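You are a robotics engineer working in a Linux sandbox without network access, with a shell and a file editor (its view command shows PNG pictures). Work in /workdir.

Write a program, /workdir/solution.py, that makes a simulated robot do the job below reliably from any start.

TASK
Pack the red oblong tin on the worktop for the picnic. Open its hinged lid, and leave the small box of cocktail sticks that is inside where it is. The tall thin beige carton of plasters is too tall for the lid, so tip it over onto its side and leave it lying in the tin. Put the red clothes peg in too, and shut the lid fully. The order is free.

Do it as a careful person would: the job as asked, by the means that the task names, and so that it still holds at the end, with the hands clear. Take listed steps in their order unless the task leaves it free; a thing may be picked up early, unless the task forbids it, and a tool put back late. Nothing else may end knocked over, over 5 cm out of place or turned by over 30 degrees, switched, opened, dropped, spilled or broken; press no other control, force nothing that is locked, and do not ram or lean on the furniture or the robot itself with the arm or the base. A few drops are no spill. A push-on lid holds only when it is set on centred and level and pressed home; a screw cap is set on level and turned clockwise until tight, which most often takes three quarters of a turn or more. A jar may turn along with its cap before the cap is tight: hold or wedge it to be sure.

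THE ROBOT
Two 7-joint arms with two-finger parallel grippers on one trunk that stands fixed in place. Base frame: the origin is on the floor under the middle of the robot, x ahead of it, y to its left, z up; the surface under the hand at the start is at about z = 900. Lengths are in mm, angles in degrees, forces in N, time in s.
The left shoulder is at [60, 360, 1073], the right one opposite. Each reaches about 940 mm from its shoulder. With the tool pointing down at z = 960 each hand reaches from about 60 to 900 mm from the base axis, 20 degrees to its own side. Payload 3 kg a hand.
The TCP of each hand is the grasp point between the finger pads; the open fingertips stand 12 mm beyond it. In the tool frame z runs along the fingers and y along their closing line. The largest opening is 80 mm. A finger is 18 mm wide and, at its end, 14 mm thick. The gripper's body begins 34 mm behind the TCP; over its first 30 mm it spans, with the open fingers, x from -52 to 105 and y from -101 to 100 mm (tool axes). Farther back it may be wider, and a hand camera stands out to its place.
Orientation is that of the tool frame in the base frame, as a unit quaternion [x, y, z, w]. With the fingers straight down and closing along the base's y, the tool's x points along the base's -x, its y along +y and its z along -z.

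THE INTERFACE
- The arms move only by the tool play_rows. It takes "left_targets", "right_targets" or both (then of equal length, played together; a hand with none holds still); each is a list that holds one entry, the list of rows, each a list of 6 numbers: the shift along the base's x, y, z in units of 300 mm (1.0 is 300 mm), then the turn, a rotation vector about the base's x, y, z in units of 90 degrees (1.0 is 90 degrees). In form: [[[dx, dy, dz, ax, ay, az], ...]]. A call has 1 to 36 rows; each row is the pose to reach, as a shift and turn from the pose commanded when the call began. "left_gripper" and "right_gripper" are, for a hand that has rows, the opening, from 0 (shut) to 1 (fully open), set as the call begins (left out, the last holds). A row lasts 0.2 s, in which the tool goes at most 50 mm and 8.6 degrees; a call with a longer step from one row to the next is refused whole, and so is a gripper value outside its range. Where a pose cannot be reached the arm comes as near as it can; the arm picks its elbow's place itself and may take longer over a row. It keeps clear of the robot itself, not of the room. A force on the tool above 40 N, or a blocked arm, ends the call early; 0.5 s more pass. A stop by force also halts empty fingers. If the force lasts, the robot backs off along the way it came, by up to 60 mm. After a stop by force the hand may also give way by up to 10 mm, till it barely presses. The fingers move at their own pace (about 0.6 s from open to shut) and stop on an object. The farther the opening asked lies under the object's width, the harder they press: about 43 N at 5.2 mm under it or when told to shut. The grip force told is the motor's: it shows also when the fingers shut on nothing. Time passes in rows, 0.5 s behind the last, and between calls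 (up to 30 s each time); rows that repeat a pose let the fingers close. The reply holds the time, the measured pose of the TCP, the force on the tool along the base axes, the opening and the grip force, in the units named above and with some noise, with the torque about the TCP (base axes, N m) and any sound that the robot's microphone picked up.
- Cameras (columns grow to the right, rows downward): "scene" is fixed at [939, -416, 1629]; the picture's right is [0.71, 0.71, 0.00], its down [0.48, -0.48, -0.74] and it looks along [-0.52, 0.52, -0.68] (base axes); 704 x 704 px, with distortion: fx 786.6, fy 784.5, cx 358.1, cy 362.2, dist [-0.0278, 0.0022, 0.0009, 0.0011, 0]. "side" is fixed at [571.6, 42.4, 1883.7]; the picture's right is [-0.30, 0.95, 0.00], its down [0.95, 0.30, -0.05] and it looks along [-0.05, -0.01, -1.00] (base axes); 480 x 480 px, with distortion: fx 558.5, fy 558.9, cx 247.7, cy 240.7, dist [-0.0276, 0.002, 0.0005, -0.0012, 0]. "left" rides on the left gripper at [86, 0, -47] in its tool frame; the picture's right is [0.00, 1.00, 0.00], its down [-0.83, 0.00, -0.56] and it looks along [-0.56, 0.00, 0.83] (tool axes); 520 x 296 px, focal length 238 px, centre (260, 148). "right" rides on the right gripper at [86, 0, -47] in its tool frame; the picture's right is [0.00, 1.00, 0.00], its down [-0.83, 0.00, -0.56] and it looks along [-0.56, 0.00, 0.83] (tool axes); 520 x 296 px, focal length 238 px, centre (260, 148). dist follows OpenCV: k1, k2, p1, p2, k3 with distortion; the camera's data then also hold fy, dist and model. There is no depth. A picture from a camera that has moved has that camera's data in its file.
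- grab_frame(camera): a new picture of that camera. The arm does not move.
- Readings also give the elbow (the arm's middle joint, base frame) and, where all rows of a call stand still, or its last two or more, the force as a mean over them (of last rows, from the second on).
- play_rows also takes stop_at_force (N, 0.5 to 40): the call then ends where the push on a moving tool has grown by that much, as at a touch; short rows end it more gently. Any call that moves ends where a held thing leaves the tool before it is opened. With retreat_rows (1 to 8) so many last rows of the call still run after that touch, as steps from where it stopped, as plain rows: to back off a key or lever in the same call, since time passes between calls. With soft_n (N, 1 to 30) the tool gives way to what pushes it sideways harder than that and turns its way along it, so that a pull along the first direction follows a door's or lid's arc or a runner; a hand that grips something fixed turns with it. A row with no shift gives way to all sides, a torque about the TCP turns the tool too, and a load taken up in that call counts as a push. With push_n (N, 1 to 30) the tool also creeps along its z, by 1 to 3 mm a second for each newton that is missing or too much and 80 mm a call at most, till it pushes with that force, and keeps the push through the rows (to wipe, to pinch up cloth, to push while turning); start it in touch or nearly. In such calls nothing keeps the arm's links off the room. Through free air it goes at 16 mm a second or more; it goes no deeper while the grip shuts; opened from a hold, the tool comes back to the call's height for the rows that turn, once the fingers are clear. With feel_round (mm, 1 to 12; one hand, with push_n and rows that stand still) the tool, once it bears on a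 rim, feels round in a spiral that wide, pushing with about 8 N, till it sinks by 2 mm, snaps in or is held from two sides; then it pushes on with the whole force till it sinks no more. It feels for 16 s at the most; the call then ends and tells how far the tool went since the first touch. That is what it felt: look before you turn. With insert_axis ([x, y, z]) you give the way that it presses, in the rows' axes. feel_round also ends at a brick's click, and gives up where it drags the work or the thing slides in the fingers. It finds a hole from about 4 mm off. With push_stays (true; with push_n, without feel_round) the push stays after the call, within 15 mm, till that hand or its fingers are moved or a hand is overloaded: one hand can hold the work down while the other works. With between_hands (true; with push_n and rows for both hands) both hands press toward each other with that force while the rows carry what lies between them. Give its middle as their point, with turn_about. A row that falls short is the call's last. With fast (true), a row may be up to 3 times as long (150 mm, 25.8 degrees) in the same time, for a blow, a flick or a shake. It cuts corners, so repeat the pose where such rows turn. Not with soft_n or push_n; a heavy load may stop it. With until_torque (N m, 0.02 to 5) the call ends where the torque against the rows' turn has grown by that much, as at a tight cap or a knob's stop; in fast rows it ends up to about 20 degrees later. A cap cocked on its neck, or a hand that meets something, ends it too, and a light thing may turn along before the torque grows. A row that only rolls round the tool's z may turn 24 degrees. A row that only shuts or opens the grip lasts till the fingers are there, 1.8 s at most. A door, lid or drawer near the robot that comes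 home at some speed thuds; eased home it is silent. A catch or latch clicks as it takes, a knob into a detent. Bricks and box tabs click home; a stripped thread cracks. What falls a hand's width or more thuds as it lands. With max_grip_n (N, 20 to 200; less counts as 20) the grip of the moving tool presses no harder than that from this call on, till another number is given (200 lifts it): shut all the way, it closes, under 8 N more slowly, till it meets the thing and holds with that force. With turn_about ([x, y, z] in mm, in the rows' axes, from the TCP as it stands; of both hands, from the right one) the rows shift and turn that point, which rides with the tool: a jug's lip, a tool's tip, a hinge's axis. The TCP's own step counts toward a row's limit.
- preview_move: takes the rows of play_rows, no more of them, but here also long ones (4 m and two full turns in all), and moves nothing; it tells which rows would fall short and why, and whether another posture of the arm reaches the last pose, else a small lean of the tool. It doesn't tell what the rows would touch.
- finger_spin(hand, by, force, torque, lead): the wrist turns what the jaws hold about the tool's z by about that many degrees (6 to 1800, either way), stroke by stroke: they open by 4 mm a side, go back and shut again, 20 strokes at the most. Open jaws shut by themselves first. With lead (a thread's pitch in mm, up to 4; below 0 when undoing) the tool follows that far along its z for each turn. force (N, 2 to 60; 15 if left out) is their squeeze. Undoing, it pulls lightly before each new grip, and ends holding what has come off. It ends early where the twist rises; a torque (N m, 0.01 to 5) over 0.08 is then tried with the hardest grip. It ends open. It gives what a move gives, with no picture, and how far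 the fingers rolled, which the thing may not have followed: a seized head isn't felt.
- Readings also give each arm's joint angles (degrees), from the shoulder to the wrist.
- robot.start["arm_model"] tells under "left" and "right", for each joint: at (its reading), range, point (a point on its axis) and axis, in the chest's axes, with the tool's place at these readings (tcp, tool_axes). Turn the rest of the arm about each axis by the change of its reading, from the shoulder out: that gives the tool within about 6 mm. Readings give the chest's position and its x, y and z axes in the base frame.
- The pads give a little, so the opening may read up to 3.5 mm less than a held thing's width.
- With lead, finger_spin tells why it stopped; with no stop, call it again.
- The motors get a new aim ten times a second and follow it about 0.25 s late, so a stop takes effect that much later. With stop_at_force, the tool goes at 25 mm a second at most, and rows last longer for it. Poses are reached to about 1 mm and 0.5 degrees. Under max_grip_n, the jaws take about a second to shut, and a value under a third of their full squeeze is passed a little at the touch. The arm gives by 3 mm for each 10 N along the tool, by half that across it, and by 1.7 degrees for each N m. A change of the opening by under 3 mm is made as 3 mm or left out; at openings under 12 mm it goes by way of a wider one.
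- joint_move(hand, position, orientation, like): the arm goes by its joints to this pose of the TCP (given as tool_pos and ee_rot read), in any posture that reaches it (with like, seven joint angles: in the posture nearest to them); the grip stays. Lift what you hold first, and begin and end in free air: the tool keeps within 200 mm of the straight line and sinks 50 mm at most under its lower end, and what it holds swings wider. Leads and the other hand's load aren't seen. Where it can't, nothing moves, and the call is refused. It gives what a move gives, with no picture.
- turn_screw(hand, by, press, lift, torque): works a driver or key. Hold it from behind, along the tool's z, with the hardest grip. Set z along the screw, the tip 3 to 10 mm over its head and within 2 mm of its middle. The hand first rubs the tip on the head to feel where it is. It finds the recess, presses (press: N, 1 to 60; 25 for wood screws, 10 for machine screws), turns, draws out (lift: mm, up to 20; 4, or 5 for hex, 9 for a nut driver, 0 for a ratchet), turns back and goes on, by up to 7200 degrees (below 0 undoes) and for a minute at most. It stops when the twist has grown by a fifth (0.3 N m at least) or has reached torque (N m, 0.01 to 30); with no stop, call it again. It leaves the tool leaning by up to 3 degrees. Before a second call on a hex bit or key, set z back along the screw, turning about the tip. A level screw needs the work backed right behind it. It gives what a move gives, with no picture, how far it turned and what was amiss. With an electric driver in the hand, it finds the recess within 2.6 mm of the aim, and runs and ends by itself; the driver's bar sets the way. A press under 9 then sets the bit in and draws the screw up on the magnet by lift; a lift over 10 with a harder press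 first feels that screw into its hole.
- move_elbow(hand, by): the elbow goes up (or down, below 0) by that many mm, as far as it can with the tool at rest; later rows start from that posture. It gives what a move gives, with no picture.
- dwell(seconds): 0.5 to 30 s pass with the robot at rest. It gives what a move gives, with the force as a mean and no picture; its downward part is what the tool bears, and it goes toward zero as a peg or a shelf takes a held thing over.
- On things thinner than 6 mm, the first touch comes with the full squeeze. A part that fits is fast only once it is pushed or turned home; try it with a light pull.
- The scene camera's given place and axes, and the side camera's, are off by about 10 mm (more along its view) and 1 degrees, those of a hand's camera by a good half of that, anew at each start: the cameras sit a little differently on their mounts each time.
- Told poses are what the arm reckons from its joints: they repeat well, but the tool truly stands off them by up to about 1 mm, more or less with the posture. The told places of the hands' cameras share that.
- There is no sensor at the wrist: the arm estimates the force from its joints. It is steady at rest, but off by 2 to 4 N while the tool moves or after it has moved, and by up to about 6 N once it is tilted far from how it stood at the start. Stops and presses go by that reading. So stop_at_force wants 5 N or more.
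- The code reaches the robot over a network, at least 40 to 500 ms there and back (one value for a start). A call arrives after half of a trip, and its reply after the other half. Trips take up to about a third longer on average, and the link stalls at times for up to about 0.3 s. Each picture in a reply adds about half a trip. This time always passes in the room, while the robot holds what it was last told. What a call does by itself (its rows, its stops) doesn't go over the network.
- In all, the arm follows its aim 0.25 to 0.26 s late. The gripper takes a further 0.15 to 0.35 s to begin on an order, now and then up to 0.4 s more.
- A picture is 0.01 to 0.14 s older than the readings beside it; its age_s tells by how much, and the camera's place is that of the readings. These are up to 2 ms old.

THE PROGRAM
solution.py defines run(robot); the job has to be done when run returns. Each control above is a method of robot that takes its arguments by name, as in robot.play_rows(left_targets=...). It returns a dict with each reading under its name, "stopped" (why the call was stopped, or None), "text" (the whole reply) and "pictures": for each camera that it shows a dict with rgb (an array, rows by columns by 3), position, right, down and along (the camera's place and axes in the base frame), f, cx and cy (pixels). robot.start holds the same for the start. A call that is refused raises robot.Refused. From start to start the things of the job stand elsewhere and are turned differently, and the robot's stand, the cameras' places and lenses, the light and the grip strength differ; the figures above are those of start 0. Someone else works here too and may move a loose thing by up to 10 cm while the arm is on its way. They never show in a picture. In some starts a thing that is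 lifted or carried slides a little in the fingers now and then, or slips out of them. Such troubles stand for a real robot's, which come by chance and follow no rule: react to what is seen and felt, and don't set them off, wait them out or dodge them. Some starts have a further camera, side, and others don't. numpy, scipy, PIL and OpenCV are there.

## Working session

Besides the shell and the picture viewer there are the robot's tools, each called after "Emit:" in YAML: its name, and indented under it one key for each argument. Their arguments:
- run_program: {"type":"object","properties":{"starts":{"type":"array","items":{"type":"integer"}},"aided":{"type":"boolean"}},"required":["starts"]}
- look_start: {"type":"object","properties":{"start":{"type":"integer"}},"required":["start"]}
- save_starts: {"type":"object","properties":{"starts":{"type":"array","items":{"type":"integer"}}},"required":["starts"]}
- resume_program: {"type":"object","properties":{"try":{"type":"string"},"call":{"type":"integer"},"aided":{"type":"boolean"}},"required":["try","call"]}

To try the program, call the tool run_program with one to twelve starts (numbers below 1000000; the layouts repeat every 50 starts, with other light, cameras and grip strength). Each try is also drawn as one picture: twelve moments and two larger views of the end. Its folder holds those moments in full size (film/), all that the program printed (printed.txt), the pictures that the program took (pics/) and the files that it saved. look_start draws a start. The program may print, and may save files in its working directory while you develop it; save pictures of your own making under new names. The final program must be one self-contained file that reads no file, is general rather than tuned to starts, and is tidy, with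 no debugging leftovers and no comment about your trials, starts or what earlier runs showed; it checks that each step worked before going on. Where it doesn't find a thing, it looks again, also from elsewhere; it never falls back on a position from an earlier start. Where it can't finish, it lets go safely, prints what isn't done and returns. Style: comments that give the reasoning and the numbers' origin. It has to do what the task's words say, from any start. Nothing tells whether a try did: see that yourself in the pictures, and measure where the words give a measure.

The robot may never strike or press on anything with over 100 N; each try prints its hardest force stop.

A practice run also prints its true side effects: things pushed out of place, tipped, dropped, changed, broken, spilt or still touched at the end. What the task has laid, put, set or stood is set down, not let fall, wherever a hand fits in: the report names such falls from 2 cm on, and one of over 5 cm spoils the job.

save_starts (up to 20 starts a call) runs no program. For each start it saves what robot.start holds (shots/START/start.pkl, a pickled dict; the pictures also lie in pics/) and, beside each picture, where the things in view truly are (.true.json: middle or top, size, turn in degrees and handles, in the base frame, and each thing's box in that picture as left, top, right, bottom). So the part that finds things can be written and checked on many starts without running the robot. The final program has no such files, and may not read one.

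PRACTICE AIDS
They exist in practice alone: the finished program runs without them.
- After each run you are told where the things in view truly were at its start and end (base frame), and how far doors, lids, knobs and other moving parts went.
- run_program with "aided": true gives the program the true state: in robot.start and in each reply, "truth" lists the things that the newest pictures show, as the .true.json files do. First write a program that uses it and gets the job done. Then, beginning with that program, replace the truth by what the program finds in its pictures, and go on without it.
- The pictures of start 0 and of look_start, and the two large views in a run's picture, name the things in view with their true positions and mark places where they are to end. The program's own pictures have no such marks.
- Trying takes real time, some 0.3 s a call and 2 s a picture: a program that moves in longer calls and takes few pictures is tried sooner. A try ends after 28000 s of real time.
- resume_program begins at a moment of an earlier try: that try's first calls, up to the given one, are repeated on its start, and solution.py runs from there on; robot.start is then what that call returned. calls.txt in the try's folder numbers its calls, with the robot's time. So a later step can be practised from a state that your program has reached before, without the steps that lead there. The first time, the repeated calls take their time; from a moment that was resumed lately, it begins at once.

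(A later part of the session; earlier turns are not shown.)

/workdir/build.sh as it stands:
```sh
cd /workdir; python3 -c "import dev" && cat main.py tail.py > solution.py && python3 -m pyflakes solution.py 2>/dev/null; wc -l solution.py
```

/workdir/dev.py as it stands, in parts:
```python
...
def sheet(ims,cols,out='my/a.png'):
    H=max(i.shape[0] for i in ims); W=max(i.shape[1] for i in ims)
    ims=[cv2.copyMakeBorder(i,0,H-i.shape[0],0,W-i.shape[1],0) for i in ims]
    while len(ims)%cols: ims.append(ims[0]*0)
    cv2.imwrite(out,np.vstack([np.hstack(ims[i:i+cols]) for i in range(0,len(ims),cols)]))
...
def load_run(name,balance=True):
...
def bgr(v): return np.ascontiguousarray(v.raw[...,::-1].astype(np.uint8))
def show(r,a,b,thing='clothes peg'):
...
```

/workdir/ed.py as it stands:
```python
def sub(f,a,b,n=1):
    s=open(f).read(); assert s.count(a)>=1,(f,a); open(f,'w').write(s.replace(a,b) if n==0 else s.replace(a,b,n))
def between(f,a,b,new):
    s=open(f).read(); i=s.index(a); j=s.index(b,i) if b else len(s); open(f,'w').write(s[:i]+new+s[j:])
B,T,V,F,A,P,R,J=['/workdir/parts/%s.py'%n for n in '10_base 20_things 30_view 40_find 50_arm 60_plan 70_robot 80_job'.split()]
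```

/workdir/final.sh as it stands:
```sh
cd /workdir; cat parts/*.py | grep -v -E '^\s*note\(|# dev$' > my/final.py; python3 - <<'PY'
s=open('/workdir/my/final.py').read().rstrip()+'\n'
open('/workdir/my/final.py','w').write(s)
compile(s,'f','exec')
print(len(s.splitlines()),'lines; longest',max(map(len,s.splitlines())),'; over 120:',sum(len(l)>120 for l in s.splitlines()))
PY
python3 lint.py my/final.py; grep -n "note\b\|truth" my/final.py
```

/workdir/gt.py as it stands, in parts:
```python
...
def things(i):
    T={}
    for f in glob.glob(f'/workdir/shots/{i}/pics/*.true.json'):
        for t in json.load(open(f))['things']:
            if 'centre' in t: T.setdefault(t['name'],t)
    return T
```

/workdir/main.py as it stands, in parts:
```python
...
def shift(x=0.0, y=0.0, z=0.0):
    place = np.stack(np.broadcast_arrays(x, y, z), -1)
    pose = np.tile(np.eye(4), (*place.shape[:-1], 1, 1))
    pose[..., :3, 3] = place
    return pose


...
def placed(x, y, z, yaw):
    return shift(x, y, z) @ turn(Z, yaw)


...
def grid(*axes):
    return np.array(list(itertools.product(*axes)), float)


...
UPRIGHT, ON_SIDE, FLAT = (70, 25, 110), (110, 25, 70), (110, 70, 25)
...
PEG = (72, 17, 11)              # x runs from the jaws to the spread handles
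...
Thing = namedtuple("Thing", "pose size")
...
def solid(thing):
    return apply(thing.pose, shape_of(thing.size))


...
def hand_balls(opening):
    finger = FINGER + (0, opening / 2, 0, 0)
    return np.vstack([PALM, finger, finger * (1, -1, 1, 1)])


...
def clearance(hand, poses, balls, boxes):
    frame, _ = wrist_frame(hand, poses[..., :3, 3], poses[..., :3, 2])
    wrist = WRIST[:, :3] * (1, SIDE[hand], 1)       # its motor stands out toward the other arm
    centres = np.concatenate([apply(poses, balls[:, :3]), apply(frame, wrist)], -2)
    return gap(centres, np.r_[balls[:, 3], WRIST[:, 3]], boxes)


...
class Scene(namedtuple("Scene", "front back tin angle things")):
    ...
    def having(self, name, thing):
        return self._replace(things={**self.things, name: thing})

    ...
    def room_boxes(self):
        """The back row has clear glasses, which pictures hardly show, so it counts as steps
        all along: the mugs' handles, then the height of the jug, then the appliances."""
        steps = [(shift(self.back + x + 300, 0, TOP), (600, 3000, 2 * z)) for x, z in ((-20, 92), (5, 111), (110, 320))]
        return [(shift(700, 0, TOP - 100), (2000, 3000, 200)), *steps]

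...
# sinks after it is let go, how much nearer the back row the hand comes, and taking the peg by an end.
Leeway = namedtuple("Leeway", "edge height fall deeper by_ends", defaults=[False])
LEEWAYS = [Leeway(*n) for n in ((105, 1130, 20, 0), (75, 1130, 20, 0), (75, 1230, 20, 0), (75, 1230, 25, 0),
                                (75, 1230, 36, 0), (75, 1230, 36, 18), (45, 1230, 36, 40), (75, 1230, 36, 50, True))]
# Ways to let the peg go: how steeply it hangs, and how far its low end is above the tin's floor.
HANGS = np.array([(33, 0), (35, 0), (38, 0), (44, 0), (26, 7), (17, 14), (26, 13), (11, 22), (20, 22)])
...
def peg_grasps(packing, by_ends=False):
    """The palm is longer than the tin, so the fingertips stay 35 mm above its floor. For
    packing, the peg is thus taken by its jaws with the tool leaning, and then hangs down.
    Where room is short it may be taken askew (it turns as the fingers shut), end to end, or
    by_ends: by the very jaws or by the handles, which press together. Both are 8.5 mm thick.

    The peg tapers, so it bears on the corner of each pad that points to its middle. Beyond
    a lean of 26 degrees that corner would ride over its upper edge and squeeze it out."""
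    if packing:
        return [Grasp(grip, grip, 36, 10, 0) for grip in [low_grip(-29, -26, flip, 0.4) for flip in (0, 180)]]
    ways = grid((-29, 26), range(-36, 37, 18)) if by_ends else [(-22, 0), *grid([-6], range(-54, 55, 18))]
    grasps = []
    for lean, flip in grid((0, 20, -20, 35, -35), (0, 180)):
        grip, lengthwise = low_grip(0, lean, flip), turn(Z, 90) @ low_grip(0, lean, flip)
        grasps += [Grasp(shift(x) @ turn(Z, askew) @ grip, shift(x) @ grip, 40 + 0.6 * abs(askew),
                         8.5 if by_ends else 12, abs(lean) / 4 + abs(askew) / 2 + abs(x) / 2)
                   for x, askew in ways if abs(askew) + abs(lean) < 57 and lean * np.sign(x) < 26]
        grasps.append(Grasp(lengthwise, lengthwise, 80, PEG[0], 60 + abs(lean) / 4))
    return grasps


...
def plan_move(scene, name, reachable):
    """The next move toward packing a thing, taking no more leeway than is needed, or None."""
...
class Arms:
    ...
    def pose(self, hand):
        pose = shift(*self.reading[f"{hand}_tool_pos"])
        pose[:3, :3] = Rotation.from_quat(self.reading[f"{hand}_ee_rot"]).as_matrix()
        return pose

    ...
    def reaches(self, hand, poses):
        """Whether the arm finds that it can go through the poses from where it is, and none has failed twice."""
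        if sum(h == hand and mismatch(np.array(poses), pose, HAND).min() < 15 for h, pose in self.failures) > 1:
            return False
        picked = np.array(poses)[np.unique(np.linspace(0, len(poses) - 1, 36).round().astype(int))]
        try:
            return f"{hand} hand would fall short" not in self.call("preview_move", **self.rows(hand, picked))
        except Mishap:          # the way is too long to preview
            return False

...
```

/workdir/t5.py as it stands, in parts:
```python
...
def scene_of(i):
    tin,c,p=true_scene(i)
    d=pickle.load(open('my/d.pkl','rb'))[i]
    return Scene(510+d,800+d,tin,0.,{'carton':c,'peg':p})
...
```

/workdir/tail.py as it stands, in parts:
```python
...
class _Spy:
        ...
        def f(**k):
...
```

```bash
cd /workdir && grep -v shows runs/029_start239/log.txt | sed -n 28,40p | cut -c1-190; cat > x6.py <<'EOF'
from dev import *
show('029_start239',46,51)
show('029_start239',78,80)
V,C=load_run('029_start239')
v=V[13]; print(v.scene.front,v.scene.back, v.tool, C[48][2]['right_wrist_torque'],C[48][2]['right_joint angles'],C[48][2]['stopped'])
show('029_start257',140,143)
V2,C2=load_run('029_start257')
sheet([bgr(V[13]),bgr(V[5]),bgr(V2[39]),bgr(V2[29])],2)
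EOF
python3 x6.py; ls runs/029_start239/film
```

```text
  288 v30 move peg right (651.0 -320.0 905.5|135.0 p-0.0) 3.00 (655.2 -324.2 913.2|135.0 p-0.0)
  300 v31 peg (734.1 -254.6 905.5|-51.7 p-0.0)h11 0.70 (734.0 -254.7 905.5|-51.7 p-0.0)h11 0.70
  308 v32 width 12.70 12
  310 v33 width 12.70 12
  325 v34 width 12.70 12
  327 v34 put short 0.87 None
  333 v35 peg (651.8 -320.0 905.5|135.0 p-0.0)h11 0.75 (651.8 -320.1 905.5|135.0 p-0.0)h11 0.75
  333 v35 move peg right (666.0 280.0 905.5|45.0 p-0.0) 16.00 (650.4 264.4 915.6|-135.0 p20.0)
  344 v36 peg (651.2 -319.5 905.5|135.4 p-0.0)h11 0.60 (652.7 -321.0 905.5|135.4 p-0.0)h11 0.54
  353 v37 width 10.80 12
  355 v38 width 10.80 12
  369 v39 width 10.80 12
  371 v39 put short 0.49 None
029_start239
  46 r 13 0.635 t 120.3 [749.3, -263.2, 1074.9] F [-0.9, 1.1, 0.6] w 51.0  
  47 r 3 0.635 t 121.6 [750.4, -263.3, 980.3] F [0.0, 0.4, 1.1] w 51.0  
  48 look v13 [([737.0, -251.0, 905.0], -52.0, 0)]
  49 r 14 stop t 124.0 [743.6, -257.5, 959.7] F [-0.2, 0.8, 3.9] w 51.0 row 7 (right hand): the force on the tool changed 
  50 r 8 max_ 0.635 t 126.3 [743.6, -257.8, 959.9] F [-0.1, 0.9, 3.3] w 51.0  
  51 r 15 stop t 129.9 [762.8, -271.1, 1025.0] F [-2.2, 1.7, 0.5] w 51.0  
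029_start239
  78 look v22 [([737.0, -251.0, 905.0], -52.0, 0)]
  79 r 14 stop t 207.4 [745.2, -258.2, 960.7] F [-2.3, -0.1, 3.0] w 51.0 row 7 (right hand): the force on the tool changed 
  80 r 8 max_ 0.635 t 209.7 [744.4, -259.0, 960.5] F [-0.4, 0.8, 1.2] w 51.0  
516.0 812.0 [[  -0.78    0.56   -0.28  751.17]
 [   0.52    0.83    0.19 -263.47]
 [   0.34    0.     -0.94  982.64]
 [   0.      0.      0.      1.  ]] [0.08, -0.22, -0.07] [-6.5, 43.2, 17.0, 71.2, 1.8, 81.6, 40.9] stopped in row 7 (right hand): the force on the tool changed by as much as was asked; the commanded pose now lies on the row's line, as far along as the tool got
029_start257
  140 r 3 1.0 t 356.7 [813.9, -226.9, 981.2] F [0.4, -0.9, -0.2] w 79.5  
  141 look v39 [([841.0, -227.0, 905.0], -88.0, 0)]
  142 r 14 stop t 360.2 [832.7, -226.4, 933.3] F [1.1, 0.0, 1.0] w 79.5 row 13 (right hand): the force on the tool change 
  143 r 8 max_ 1.0 t 362.4 [832.0, -226.9, 932.9] F [1.5, 0.1, 2.8] w 79.5  
00_0s.png
01_21s.png
02_70s.png
03_93s.png
04_115s.png
05_139s.png
06_200s.png
07_240s.png
08_316s.png
09_396s.png
10_464s.png
11_537s.png
```

View /workdir/my/a.png

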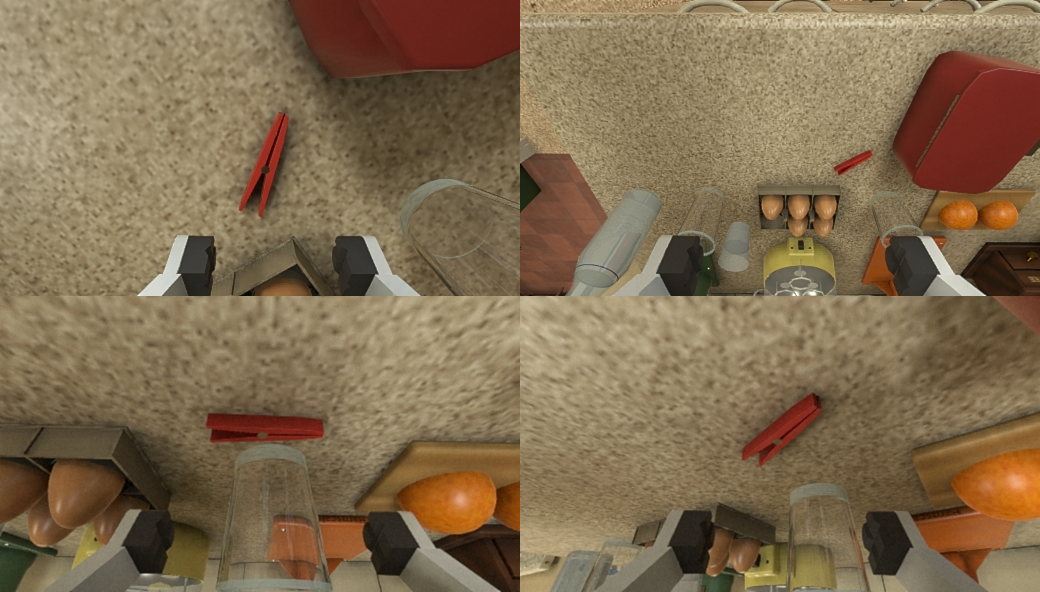

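```bash
cd /workdir && cat > t45.py <<'EOF'
from t5 import *
import main as M
# least intrusion of the chosen grasp for pegs near the back row
sc0=scene_of(12); sc0=sc0._replace(back=810.)
sc0=sc0.having('carton',Thing(placed(660,330,935,45),ON_SIDE))
def intrusion(sc,m):
    t=sc.things['peg'].pose@m.grasp.reach
    ways=t@shift(z=np.linspace(0,-70,8))
    return -clearance(m.hand,ways[:,None],hand_balls(m.grasp.opening),sc.room_boxes()[1:]).min()
for dx in map(int,sys.argv[1:]):
    out='%d:'%dx; t0=time.time()
    for yaw in range(-180,180,30):
        p=Thing(placed(810+dx,-280,905.5,yaw+2),PEG)
        if solid(p)[:,0].max()>812: out+=' %d:-'%yaw; continue
        sc=sc0.having('peg',p); m=plan_move(sc,'peg',ok)
        out+=' %d:'%yaw+('none' if m is None else '%.0f(w%.0f l%.0f)'%(intrusion(sc,m),m.grasp.width,np.degrees(np.arccos(-m.grasp.reach[2,2]))))
    print(out,'%.0fs'%(time.time()-t0),flush=True)
EOF
export OMP_NUM_THREADS=1; python3 -c "import dev"; (timeout 280 python3 t45.py -20 -55 & timeout 280 python3 t45.py -38 -70; wait)
python3 - <<'EOF'
from ed import *
between(P,"LEEWAYS = [","# Ways to let","""LEEWAYS = [Leeway(105, 1130, 20), Leeway(75, 1130, 20), *[Leeway(75, 1230, fall) for fall in (20, 25, 36)],
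           *[Leeway(75, 1230, 36, deeper) for deeper in (9, 18)],
           *[Leeway(edge, 1230, 36, deeper, True) for edge, deeper in ((75, 18), (75, 28), (45, 38), (75, 50))]]
""")
sub(P,"defaults=[False]","defaults=[0, False]")
sub(P,"for lean, flip in grid((0, 20, -20, 35, -35), (0, 180)):","for lean, flip in grid((0, 20, -20, 35, -35, 50, -50), (0, 180)):")
sub(P,"if abs(askew) + abs(lean) < 57 and lean * np.sign(x) < 26]","if abs(askew) + abs(lean) < 57 and -40 < lean * np.sign(x) < 26]")
sub(R,"HAND).min() < 15 for h","HAND).min() < 8 for h")
EOF
python3 -c "import dev"; echo; (timeout 280 python3 t45.py -20 -55 & timeout 280 python3 t45.py -38 -70; wait)
```

```text
-20: -180:- -150:- -120:41(w72 l35) -90:32(w72 l20) -60:- -30:- 0:- 30:- 60:- 90:32(w72 l20) 120:45(w8 l0) 150:- 10s
-38: -180:21(w12 l20) -150:21(w12 l20) -120:34(w72 l20) -90:15(w72 l20) -60:32(w12 l0) -30:4(w10 l26) 0:-7(w12 l20) 30:11(w12 l20) 60:33(w12 l0) 90:15(w72 l20) 120:28(w12 l20) 150:28(w12 l35) 20s
-55: -180:4(w12 l20) -150:4(w12 l20) -120:6(w72 l35) -90:-2(w72 l20) -60:15(w12 l0) -30:-13(w10 l26) 0:-4(w12 l0) 30:-6(w12 l20) 60:16(w12 l0) 90:-2(w72 l20) 120:11(w12 l20) 150:11(w12 l35) 18s
-70: -180:-11(w12 l20) -150:-11(w12 l20) -120:-6(w72 l35) -90:3(w72 l0) -60:-10(w12 l20) -30:-28(w10 l26) 0:-19(w12 l0) 30:-11(w12 l20) 60:-4(w12 l20) 90:3(w72 l0) 120:-4(w12 l20) 150:-4(w12 l35) 8s

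-20: -180:- -150:- -120:36(w72 l50) -90:32(w72 l20) -60:- -30:- 0:- 30:- 60:- 90:32(w72 l20) 120:29(w8 l20) 150:- 11s
-38: -180:9(w8 l0) -150:13(w8 l0) -120:18(w72 l50) -90:15(w72 l20) -60:10(w8 l20) -30:4(w10 l26) 0:-7(w12 l20) 30:11(w12 l20) 60:17(w8 l20) 90:15(w72 l20) 120:11(w8 l20) 150:13(w8 l0) 25s
-55: -180:4(w12 l20) -150:4(w12 l20) -120:6(w72 l35) -90:-2(w72 l20) -60:5(w12 l20) -30:-13(w10 l26) 0:-4(w12 l0) 30:-6(w12 l20) 60:6(w72 l35) 90:-2(w72 l20) 120:4(w72 l50) 150:4(w12 l20) 20s
-70: -180:-11(w12 l20) -150:-11(w12 l20) -120:-6(w72 l35) -90:3(w72 l0) -60:-10(w12 l20) -30:-28(w10 l26) 0:-19(w12 l0) 30:-11(w12 l20) 60:-4(w12 l20) 90:3(w72 l0) 120:-11(w72 l50) 150:-4(w12 l35) 8s
```

```bash
cd /workdir && cat tail_odd.py; cut -c1-150 runs/025_start12/log.txt | tail -30
```

```text
import random
def _odd(self):
    global peg_grasps
    real = peg_grasps
    self.survey(0)
    rng = random.Random(int(self.scene.tin[0, 3] * 10))
    done = 0
    for _ in range(60):
        x = rng.choice([-29, 26, 26, 'len'])
        if x == 'len':
            lean = rng.choice([35, -35]); askew = 0
            gs = [Grasp(p, p, 80, 72, 0) for f in (0, 180) for p in [turn(Z, 90) @ low_grip(0, lean, f)]]
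        else:
            lean = rng.choice([0, 20, -20, 35 if x < 0 else -35]); askew = rng.choice(range(-54, 55, 18))
            if abs(askew) + abs(lean) >= 57: continue
            gs = [Grasp(shift(x) @ turn(Z, askew) @ low_grip(0, lean, f), shift(x) @ low_grip(0, lean, f), 40 + 0.6 * abs(askew), 10 if x < 0 else 6, 0) for f in (0, 180)]
        peg_grasps = lambda packing, by_ends=False: real(True) if packing else gs
        m = plan_setting_out(self.scene, 'peg', LEEWAYS[1], self.reachable)
        peg_grasps = real
        if not m: continue
        note('ODD', x, lean, askew)
        try:
            self.transfer('peg', m); note('ODD ok', apart(self.scene.things['peg'].pose, m.goal), heading(inverse(m.goal) @ self.scene.things['peg'].pose))
        except Mishap as e:
            note('ODD MISHAP', e); self.survey(0)
        if self.arms.wound(self.at_work): self.park()
        done += 1
        if done == 8: return
Job.work = _odd
  270 v37 peg (598.0 -124.2 905.5|65.5 p-0.0)h11 0.68
  270 v37 lettering [None 0.03]
  305 v37 ODD -29 -20 18
  305 v37 move peg right (636.0 -120.0 905.5|112.5 p-0.0) 0 (647.1 -146.8 915.6|-67.5 p20.0)
  310 v38 peg (598.7 -122.4 905.5|65.9 p-0.0)h11 0.58 (597.5 -126.7 905.5|67.1 p-0.0)h11 0.45
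  319 v39 width 10.30 10
  321 v40 width 10.30 10
  325 v41 width 10.10 10
  327 v41 put short 0.71 None
  333 v42 peg (634.5 -114.8 905.5|112.1 p-0.0)h11 0.66 (637.1 -119.9 905.5|113.3 p-0.0)h11 0.51
  333 v42 ODD ok 5.46 -0.40
  333 v42 ODD -29 0 -36
  333 v42 move peg right (636.0 -120.0 905.5|157.5 p-0.0) 0 (662.8 -131.1 913.2|-22.5 p0.0)
  339 v43 peg (635.2 -116.2 905.5|111.7 p-0.0)h11 0.71 (635.2 -116.1 905.5|111.7 p-0.0)h11 0.71
  349 v44 width 7.40 10
  356 v44 ODD MISHAP the peg isn't in the fingers as it should be
  392 v52 tin (575.0 57.8 900.0|-176.7 p-0.0) 0.00 0.57
  392 v52 carton (676.3 398.5 955.0|87.1 p-0.0)h110 0.66
  392 v52 peg (652.1 -107.0 905.5|81.3 p-0.0)h11 0.69
  392 v52 lettering [None 0.03]
  431 v52 ODD 26 -20 0
  431 v52 move peg right (636.0 -120.0 905.5|112.5 p-0.0) 0 (626.1 -96.0 915.6|-67.5 p20.0)
  436 v53 peg (653.1 -105.7 905.5|81.3 p-0.0)h11 0.70 (653.0 -105.8 905.5|81.3 p-0.0)h11 0.71
  446 v54 width 8.70 6
  452 v54 ODD MISHAP the peg isn't in the fingers as it should be
  489 v62 tin (575.3 58.1 900.0|-176.6 p-0.0) 0.00 0.57
  489 v62 carton (676.3 398.2 955.0|87.1 p-0.0)h110 0.65
  489 v62 peg (652.6 -106.7 905.5|80.9 p-0.0)h11 0.68
  489 v62 lettering [None 0.03]
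  525 v62 cpu 199.02
```

```bash
cd /workdir && sed -e "s/rng.choice(\[-29, 26, 26, 'len'\])/'len'/; s/rng.choice(\[35, -35\])/rng.choice([50, -50])/; s/done == 8/done == 4/" tail_odd.py > tail_odd2.py && sh build.sh && cat tail_odd2.py >> solution.py
```

```text
1567 solution.py
```

Emit:
run_program:
  starts: [12,21]
  aided: true

```text
start 12: the program ran to its end; ended at 190 s after 95 calls; force stops 0; side effects: none; picture: runs/030_start12/film.png
truly, at the start (base frame, mm): crackers tin lid middle [575.0, 58.0, 985.0], turned to -0.0 degrees (shut 0.0, open 105.0); fabric plasters box middle [677.0, 399.0, 955.0], turned -92.0 degrees; clothes peg middle [581.0, -122.0, 905.0], turned 142.0 degrees; crackers tin middle [576.0, 58.0, 940.0], turned -86.0 degrees; clothes peg jaw middle [587.0, -115.0, 905.0], turned to -0.0 degrees (shut 0.0, open 17.0)
truly, at the end (base frame, mm): crackers tin lid middle [575.0, 58.0, 985.0], turned to -0.0 degrees (shut 0.0, open 105.0); fabric plasters box middle [677.0, 399.0, 955.0], turned -92.0 degrees; clothes peg middle [634.0, -121.0, 905.0], turned 112.0 degrees; crackers tin middle [576.0, 58.0, 940.0], turned -86.0 degrees
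truly, parts that move: crackers tin lid turns from 0 (shut) to 105 (open) degrees: -0 at the start, -0 to -0 on the way, -0 at the end; clothes peg jaw turns from 0 (shut) to 17 (open) degrees: -0 at the start, -0 to -0 on the way, -0 at the end; linen top drawer slides from 0 (shut) to 380 (open) mm: 0 at the start, 0 to 0 on the way, 0 at the end; coffee mill drawer slides from 0 (shut) to 75 (open) mm: -0 at the start, -0 to -0 on the way, -0 at the end; egg boiler switch turns from 0 (shut) to 30 (open) degrees: -0 at the start, -0 to -0 on the way, -0 at the end; tub drawer slides from 0 (shut) to 380 (open) mm: 0 at the start, 0 to 0 on the way, 0 at the end

start 21: the program ran to its end; ended at 198 s after 98 calls; force stops 0; side effects: none; picture: runs/030_start21/film.png
truly, at the start (base frame, mm): crackers tin lid middle [576.0, 46.0, 985.0], turned to -0.0 degrees (shut 0.0, open 105.0); fabric plasters box middle [553.0, 234.0, 955.0], turned 30.0 degrees; clothes peg middle [557.0, -464.0, 905.0], turned -146.0 degrees; crackers tin middle [577.0, 46.0, 940.0], turned -83.0 degrees; milk jug middle [840.0, 202.0, 955.0], turned 130.0 degrees; yellow mug middle [826.0, 408.0, 948.0], turned 150.0 degrees
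truly, at the end (base frame, mm): crackers tin lid middle [576.0, 46.0, 985.0], turned to -0.0 degrees (shut 0.0, open 105.0); fabric plasters box middle [553.0, 234.0, 955.0], turned 30.0 degrees; clothes peg middle [636.0, -165.0, 905.0], turned 158.0 degrees; crackers tin middle [577.0, 46.0, 940.0], turned -83.0 degrees
truly, parts that move: crackers tin lid turns from 0 (shut) to 105 (open) degrees: -0 at the start, -0 to -0 on the way, -0 at the end; clothes peg jaw turns from 0 (shut) to 17 (open) degrees: -0 at the start, -0 to -0 on the way, -0 at the end; coffee mill crank turns from 0 (shut) to 360 (open) degrees: 0 at the start, 0 to 0 on the way, 0 at the end; egg boiler switch turns from 0 (shut) to 30 (open) degrees: -0 at the start, -0 to -0 on the way, -0 at the end; tub drawer slides from 0 (shut) to 380 (open) mm: 0 at the start, 0 to 0 on the way, 0 at the end; linen top drawer slides from 0 (shut) to 380 (open) mm: 0 at the start, 0 to 0 on the way, 0 at the end
```

```bash
cd /workdir && sh build.sh; grep -h -E 'ODD|width|STOP|short|move' runs/030_*/log.txt | cut -c1-150
```

```text
1567 solution.py
   70 v7 ODD len 50 0
   70 v7 move peg left (638.0 -120.0 905.5|135.0 p-0.0) 0 (638.0 -120.0 915.8|45.0 p-50.0)
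   85 v9 width 71.60 72
   87 v10 width 71.40 72
   92 v11 width 71.40 72
   94 v11 put short 1.22 None
  100 v12 ODD ok 0.35 0.40
  100 v12 ODD len 50 0
  100 v12 move peg left (638.0 -120.0 905.5|112.5 p-0.0) 0 (638.0 -120.0 915.8|22.5 p-50.0)
  112 v14 width 71.60 72
  114 v15 width 71.60 72
  120 v16 width 71.60 72
  122 v16 put short 0.76 None
  128 v17 ODD ok 0.79 -0.00
  128 v17 ODD len 50 0
  128 v17 move peg left (638.0 -120.0 905.5|135.0 p-0.0) 0 (638.0 -120.0 915.8|45.0 p-50.0)
  140 v19 width 71.60 72
  142 v20 width 71.60 72
  147 v21 width 71.60 72
  150 v21 put short 0.70 None
  156 v22 ODD ok 1.60 0.00
  156 v22 ODD len 50 0
  156 v22 move peg left (638.0 -120.0 905.5|112.5 p-0.0) 0 (638.0 -120.0 915.8|22.5 p-50.0)
  168 v24 width 71.40 72
  170 v25 width 71.40 72
  175 v26 width 71.40 72
  177 v26 put short 0.72 None
  184 v27 ODD ok 0.35 -0.00
   37 v7 ODD len 50 0
   37 v7 move peg right (638.0 -120.0 905.5|157.5 p-0.0) 0 (638.0 -120.0 915.8|67.5 p-50.0)
   87 v9 width 71.40 72
   89 v10 width 71.40 72
   95 v11 width 71.40 72
   98 v11 put short 0.97 None
  104 v12 ODD ok 1.46 -0.00
  104 v12 ODD len 50 0
  104 v12 move peg right (638.0 -120.0 905.5|135.0 p-0.0) 0 (638.0 -120.0 915.8|45.0 p-50.0)
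  116 v14 width 71.40 72
  118 v15 width 71.10 72
  123 v16 width 70.90 72
  123 v16 call 54 STOP {}
  125 v16 put short 2.69 STOP
  132 v17 ODD ok 0.50 -1.20
  132 v17 ODD len 50 0
  132 v17 move peg right (638.0 -120.0 905.5|157.5 p-0.0) 0 (638.0 -120.0 915.8|67.5 p-50.0)
  146 v19 width 71.40 72
  148 v20 width 71.40 72
  153 v21 width 71.40 72
  155 v21 put short 0.67 None
  162 v22 ODD ok 0.56 -0.80
  162 v22 ODD len 50 0
  162 v22 move peg right (638.0 -160.0 905.5|157.5 p-0.0) 0 (638.0 -160.0 915.8|67.5 p-50.0)
  175 v24 width 71.40 72
  177 v25 width 71.40 72
  181 v26 width 71.40 72
  184 v26 put short 1.21 None
  190 v27 ODD ok 0.35 0.40
```

```bash
cd /workdir && sh final.sh && diff <(cat my/parts_027/*.py | grep -v -E '^\s*note\(|# dev$') my/final.py
```

```text
1504 lines; longest 120 ; over 120: 0
unused global run
```

```bash
cd /workdir && cat my/parts_027/*.py | grep -v -E '^\s*note\(|# dev$' > my/old_final.py; diff my/old_final.py my/final.py
```

```text
138a139
> WORKTOP = (145, 122, 90)        # its colour in a camera without a cast
159c160
<         self.rgb = np.asarray(picture["rgb"], np.float32)
---
>         self.rgb = self.raw = np.asarray(picture["rgb"], np.float32)
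192a194,197
>     def shows(self, points, solids):
>         """The share of the points that are in the picture and not hidden."""
>         return np.mean(lookup(np.float32(self.hidden(solids)), self.project(points)) < 0.5)
> 
305a311,321
> def white_balance(views, front, back):
>     """The gains that take out each hand camera's colour cast: most of the free strip is bare worktop."""
>     strip = MAP[(front < MAP[:, 0, 0]) & (MAP[:, 0, 0] < back)]
>     gains = {}
>     for hand in SIDE:
>         colours = [lookup(view.raw, view.project(strip)) for view in views if view.hand == hand]
>         gains[hand] = np.float32(WORKTOP / np.nanmedian(colours, (0, 1, 2)))
>     for view in views:
>         view.rgb = view.raw * gains[view.hand]
>     return gains
> 
308a325,328
> def strip_area(front, back):
>     return shift((front + back) / 2), (back - front, 1200)
> 
> 
445,446c465,466
<             if best[1] > SURE:
<                 return best
---
>             if best[1] > SURE:      # another size may still fit better
>                 break
605a626,629
>     def within_walls(self, thing):
>         """With 4 mm for the error of the fits."""
>         return (abs(apply(inverse(self.tin), solid(thing))[:, :2]) < (67, 91)).all()
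> 
614a639,641
>     def outside(self):
>         return [n for n in self.things if n not in self.inside()]
> 
616c643
<         return list(self.without(*left_out, *self.inside()).things.values())
---
>         return [self.things[n] for n in self.outside() if n not in left_out]
644,646c671,674
< Leeway = namedtuple("Leeway", "edge height fall deeper by_ends", defaults=[False])
< LEEWAYS = [Leeway(*n) for n in ((105, 1130, 20, 0), (75, 1130, 20, 0), (75, 1230, 20, 0), (75, 1230, 25, 0),
<                                 (75, 1230, 36, 0), (75, 1230, 36, 18), (45, 1230, 36, 40), (75, 1230, 36, 50, True))]
---
> Leeway = namedtuple("Leeway", "edge height fall deeper by_ends", defaults=[0, False])
> LEEWAYS = [Leeway(105, 1130, 20), Leeway(75, 1130, 20), *[Leeway(75, 1230, fall) for fall in (20, 25, 36)],
>            *[Leeway(75, 1230, 36, deeper) for deeper in (9, 18)],
>            *[Leeway(edge, 1230, 36, deeper, True) for edge, deeper in ((75, 18), (75, 28), (45, 38), (75, 50))]]
681c709
<     for lean, flip in grid((0, 20, -20, 35, -35), (0, 180)):
---
>     for lean, flip in grid((0, 20, -20, 35, -35, 50, -50), (0, 180)):
685c713
<                    for x, askew in ways if abs(askew) + abs(lean) < 57 and lean * np.sign(x) < 26]
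---
>                    for x, askew in ways if abs(askew) + abs(lean) < 57 and -40 < lean * np.sign(x) < 26]
699c727
<         y, yaw, askew = grid(np.arange(-48, 49, 12) if side else [0], (0, 180), (0, 14, -14) if side else [0]).T
---
>         y, yaw, askew = grid(np.arange(-36, 37, 12) if side else [0], (0, 180), (0, 14, -14) if side else [0]).T
701c729,731
<         costs = abs(y + 33 * side) / 2 + 2 * abs(askew)
---
>         # The rim curves in toward the corners, so no edge of the carton may lie beyond 50 mm from the middle.
>         beyond = abs(apply(goals, cuboid(size))[..., 1]).max(1) > 50
>         costs = np.where(beyond, np.inf, abs(y + 33 * side) / 2 + 2 * abs(askew))
749c779,780
<     the tin along by its rim. So the thing also counts 18 mm lower; the route adds 12 mm."""
---
>     the tin along by its rim. So the thing also counts 18 mm lower; the route adds 12 mm. Held
>     off its middle, the carton can swing down too, by about as much again as it is held off."""
751c782,783
<     slid = [Thing(shift(*-18 * tool[2, :3]) @ held.pose, held.size) for tool in (start, end)]
---
>     sag = 18 + (apart(end, goal) if scene.in_tin(goal) and held.size != PEG else 0)
>     slid = [Thing(shift(*-sag * tool[2, :3]) @ held.pose, held.size) for tool in (start, end)]
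821c853,854
<     """Places on the worktop with room round them, those on the way to the tin first."""
---
>     """Places on the worktop with room round them. Those come first that are on the way to the
>     tin and in the strip's middle, whence a thing that slips won't bounce out of reach."""
825c858
<     return spots[np.argsort(length + np.maximum(scene.front + 120 - spots[:, 0], 0))]
---
>     return spots[np.argsort(length + 3 * abs(spots[:, 0] - scene.front - 150))]
839c872,874
<         nexts = packing_ends(later, name, leeway, False)
---
>         # It saves much searching to leave out the moves that fail even from right above their goals.
>         nexts = [(cost, move) for cost, move in packing_ends(later, name, leeway, False)
>                  if whole_way(later.having(name, Thing(shift(z=RIM) @ move.goal, after)), name, move, leeway.height)]
993c1028
<         self.mounts = dict.fromkeys(SIDE, np.eye(4))
---
>         self.mounts, self.gains = dict.fromkeys(SIDE, np.eye(4)), dict.fromkeys(SIDE, 1)
1066c1101
<         if sum(h == hand and mismatch(np.array(poses), pose, HAND).min() < 15 for h, pose in self.failures) > 1:
---
>         if sum(h == hand and mismatch(np.array(poses), pose, HAND).min() < 8 for h, pose in self.failures) > 1:
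1076c1111
<         view.pose = view.told @ self.mounts[hand]
---
>         view.pose, view.rgb = view.told @ self.mounts[hand], view.raw * self.gains[hand]
1169,1170c1204,1205
<         area = shift((front + back) / 2 + 5), (back - front + 30, 1200)
<         tin, angle, quality = find_tin(views, area)
---
>         self.arms.gains = white_balance(views, front, back)
>         tin, angle, quality = find_tin(views, strip_area(front, back))
1173c1208
<         self.scene = scene.without(*set(scene.things) - set(scene.inside())).with_tin(tin, angle)
---
>         self.scene = scene.without(*self.waiting()).with_tin(tin, angle)
1178c1213
<                 self.find_outside(name, views, area)
---
>                 self.find_outside(name, views)
1195c1230
<     def find_outside(self, name, views, area):
---
>     def find_outside(self, name, views):
1198,1199c1233,1235
<         middle, tin = (self.scene.front + self.scene.back) / 2, self.scene.tin
<         searches = [([], TOP, area), (grid([middle], (-380, -130, 130, 380), [TOP]), TOP, area)]
---
>         front, back, tin = self.scene[:3]
>         area = strip_area(front - 10, back + (20 if name == "peg" else -5))     # the egg box passes for a carton
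>         searches = [([], TOP, area), (grid([(front + back) / 2], (-380, -130, 130, 380), [TOP]), TOP, area)]
1218,1219c1254,1255
<         In there, true outlines fit at 0.49 and more, chance ones at up to 0.39. Less will do for
<         the sticks, which the task says are there, and near the pose in which a thing was just laid."""
---
>         In there, true outlines fit at 0.49 and more, chance ones at up to 0.42. Less will do for the
>         sticks at first, which the task says are there, and near the pose in which a thing was just laid."""
1223c1259
<         for name in [name for name in SIZES if name not in self.scene.things]:
---
>         for name in [name for name in SIZES if name not in self.scene.outside()]:
1225,1227c1261,1264
<             if quality > 0.25 and self.scene.in_tin(thing.pose) and (
<                     quality > 0.44 or name == "sticks" or laid is not None and apart(thing.pose, laid) < 15):
<                 self.scene = self.scene.having(name, thing)
---
>             if quality > 0.25 and self.scene.within_walls(thing):
>                 expected = name == "sticks" or laid is not None and apart(thing.pose, laid) < 15
>                 if quality > 0.44 or expected and name not in self.scene.things:
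>                     self.scene = self.scene.having(name, thing)
1244c1281
<         """Measure a thing on the worktop from close by. One that has slid or was pushed along itself
---
>         """Measure a thing from close by. One that has slid or was pushed along itself
1248a1286,1287
>         if view.shows(thing_balls(old)[:, :3], hidden) < 0.2:       # it is in the tin or behind it
>             return old
1288c1327,1329
<                 return self.follow(hand, legs, 25)
---
>                 self.follow(hand, legs[:2], 25)
>                 self.follow(hand, legs[2:], 5, stop_at_force=6)
>                 return
1307a1349,1350
>             if self.scene.in_tin(goal):
>                 self.scene = self.scene.having("obstacle", Thing(shift(*goal[:2, 3], TOP), (10, 10, 1)))
1338c1381
<         self.scene = self.scene.without(name)
---
>         self.scene = self.scene.without(name, "obstacle")
1430,1431c1473,1479
<                 return self.transfer(name, move)
<         if not self.setting_out(self.scene._replace(angle=0.0)):
---
>                 self.transfer(name, move)
>                 return
>         if "obstacle" in self.scene.things:         # there is no other place, so that one is tried again
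>             self.scene = self.scene.without("obstacle")
>         elif self.setting_out(self.scene._replace(angle=0.0)):      # only the lid is in the way
>             self.shut_lid()
>         else:
1433d1480
<         return self.shut_lid()          # only the lid is in the way
```

```bash
cd /workdir && python3 - <<'EOF'
from ed import *
sub(R,"HAND).min() < 8 for h","HAND).min() < 11 for h")
sub(P,"middle, whence a thing","middle, from where a thing")
EOF
sh final.sh; cp my/final.py solution.py; cp -r parts my/parts_031; python3 -c "import solution; print(solution.run)"
```

```text
1504 lines; longest 120 ; over 120: 0
unused global run
<function run at 0x7f1c4ed05e40>
```

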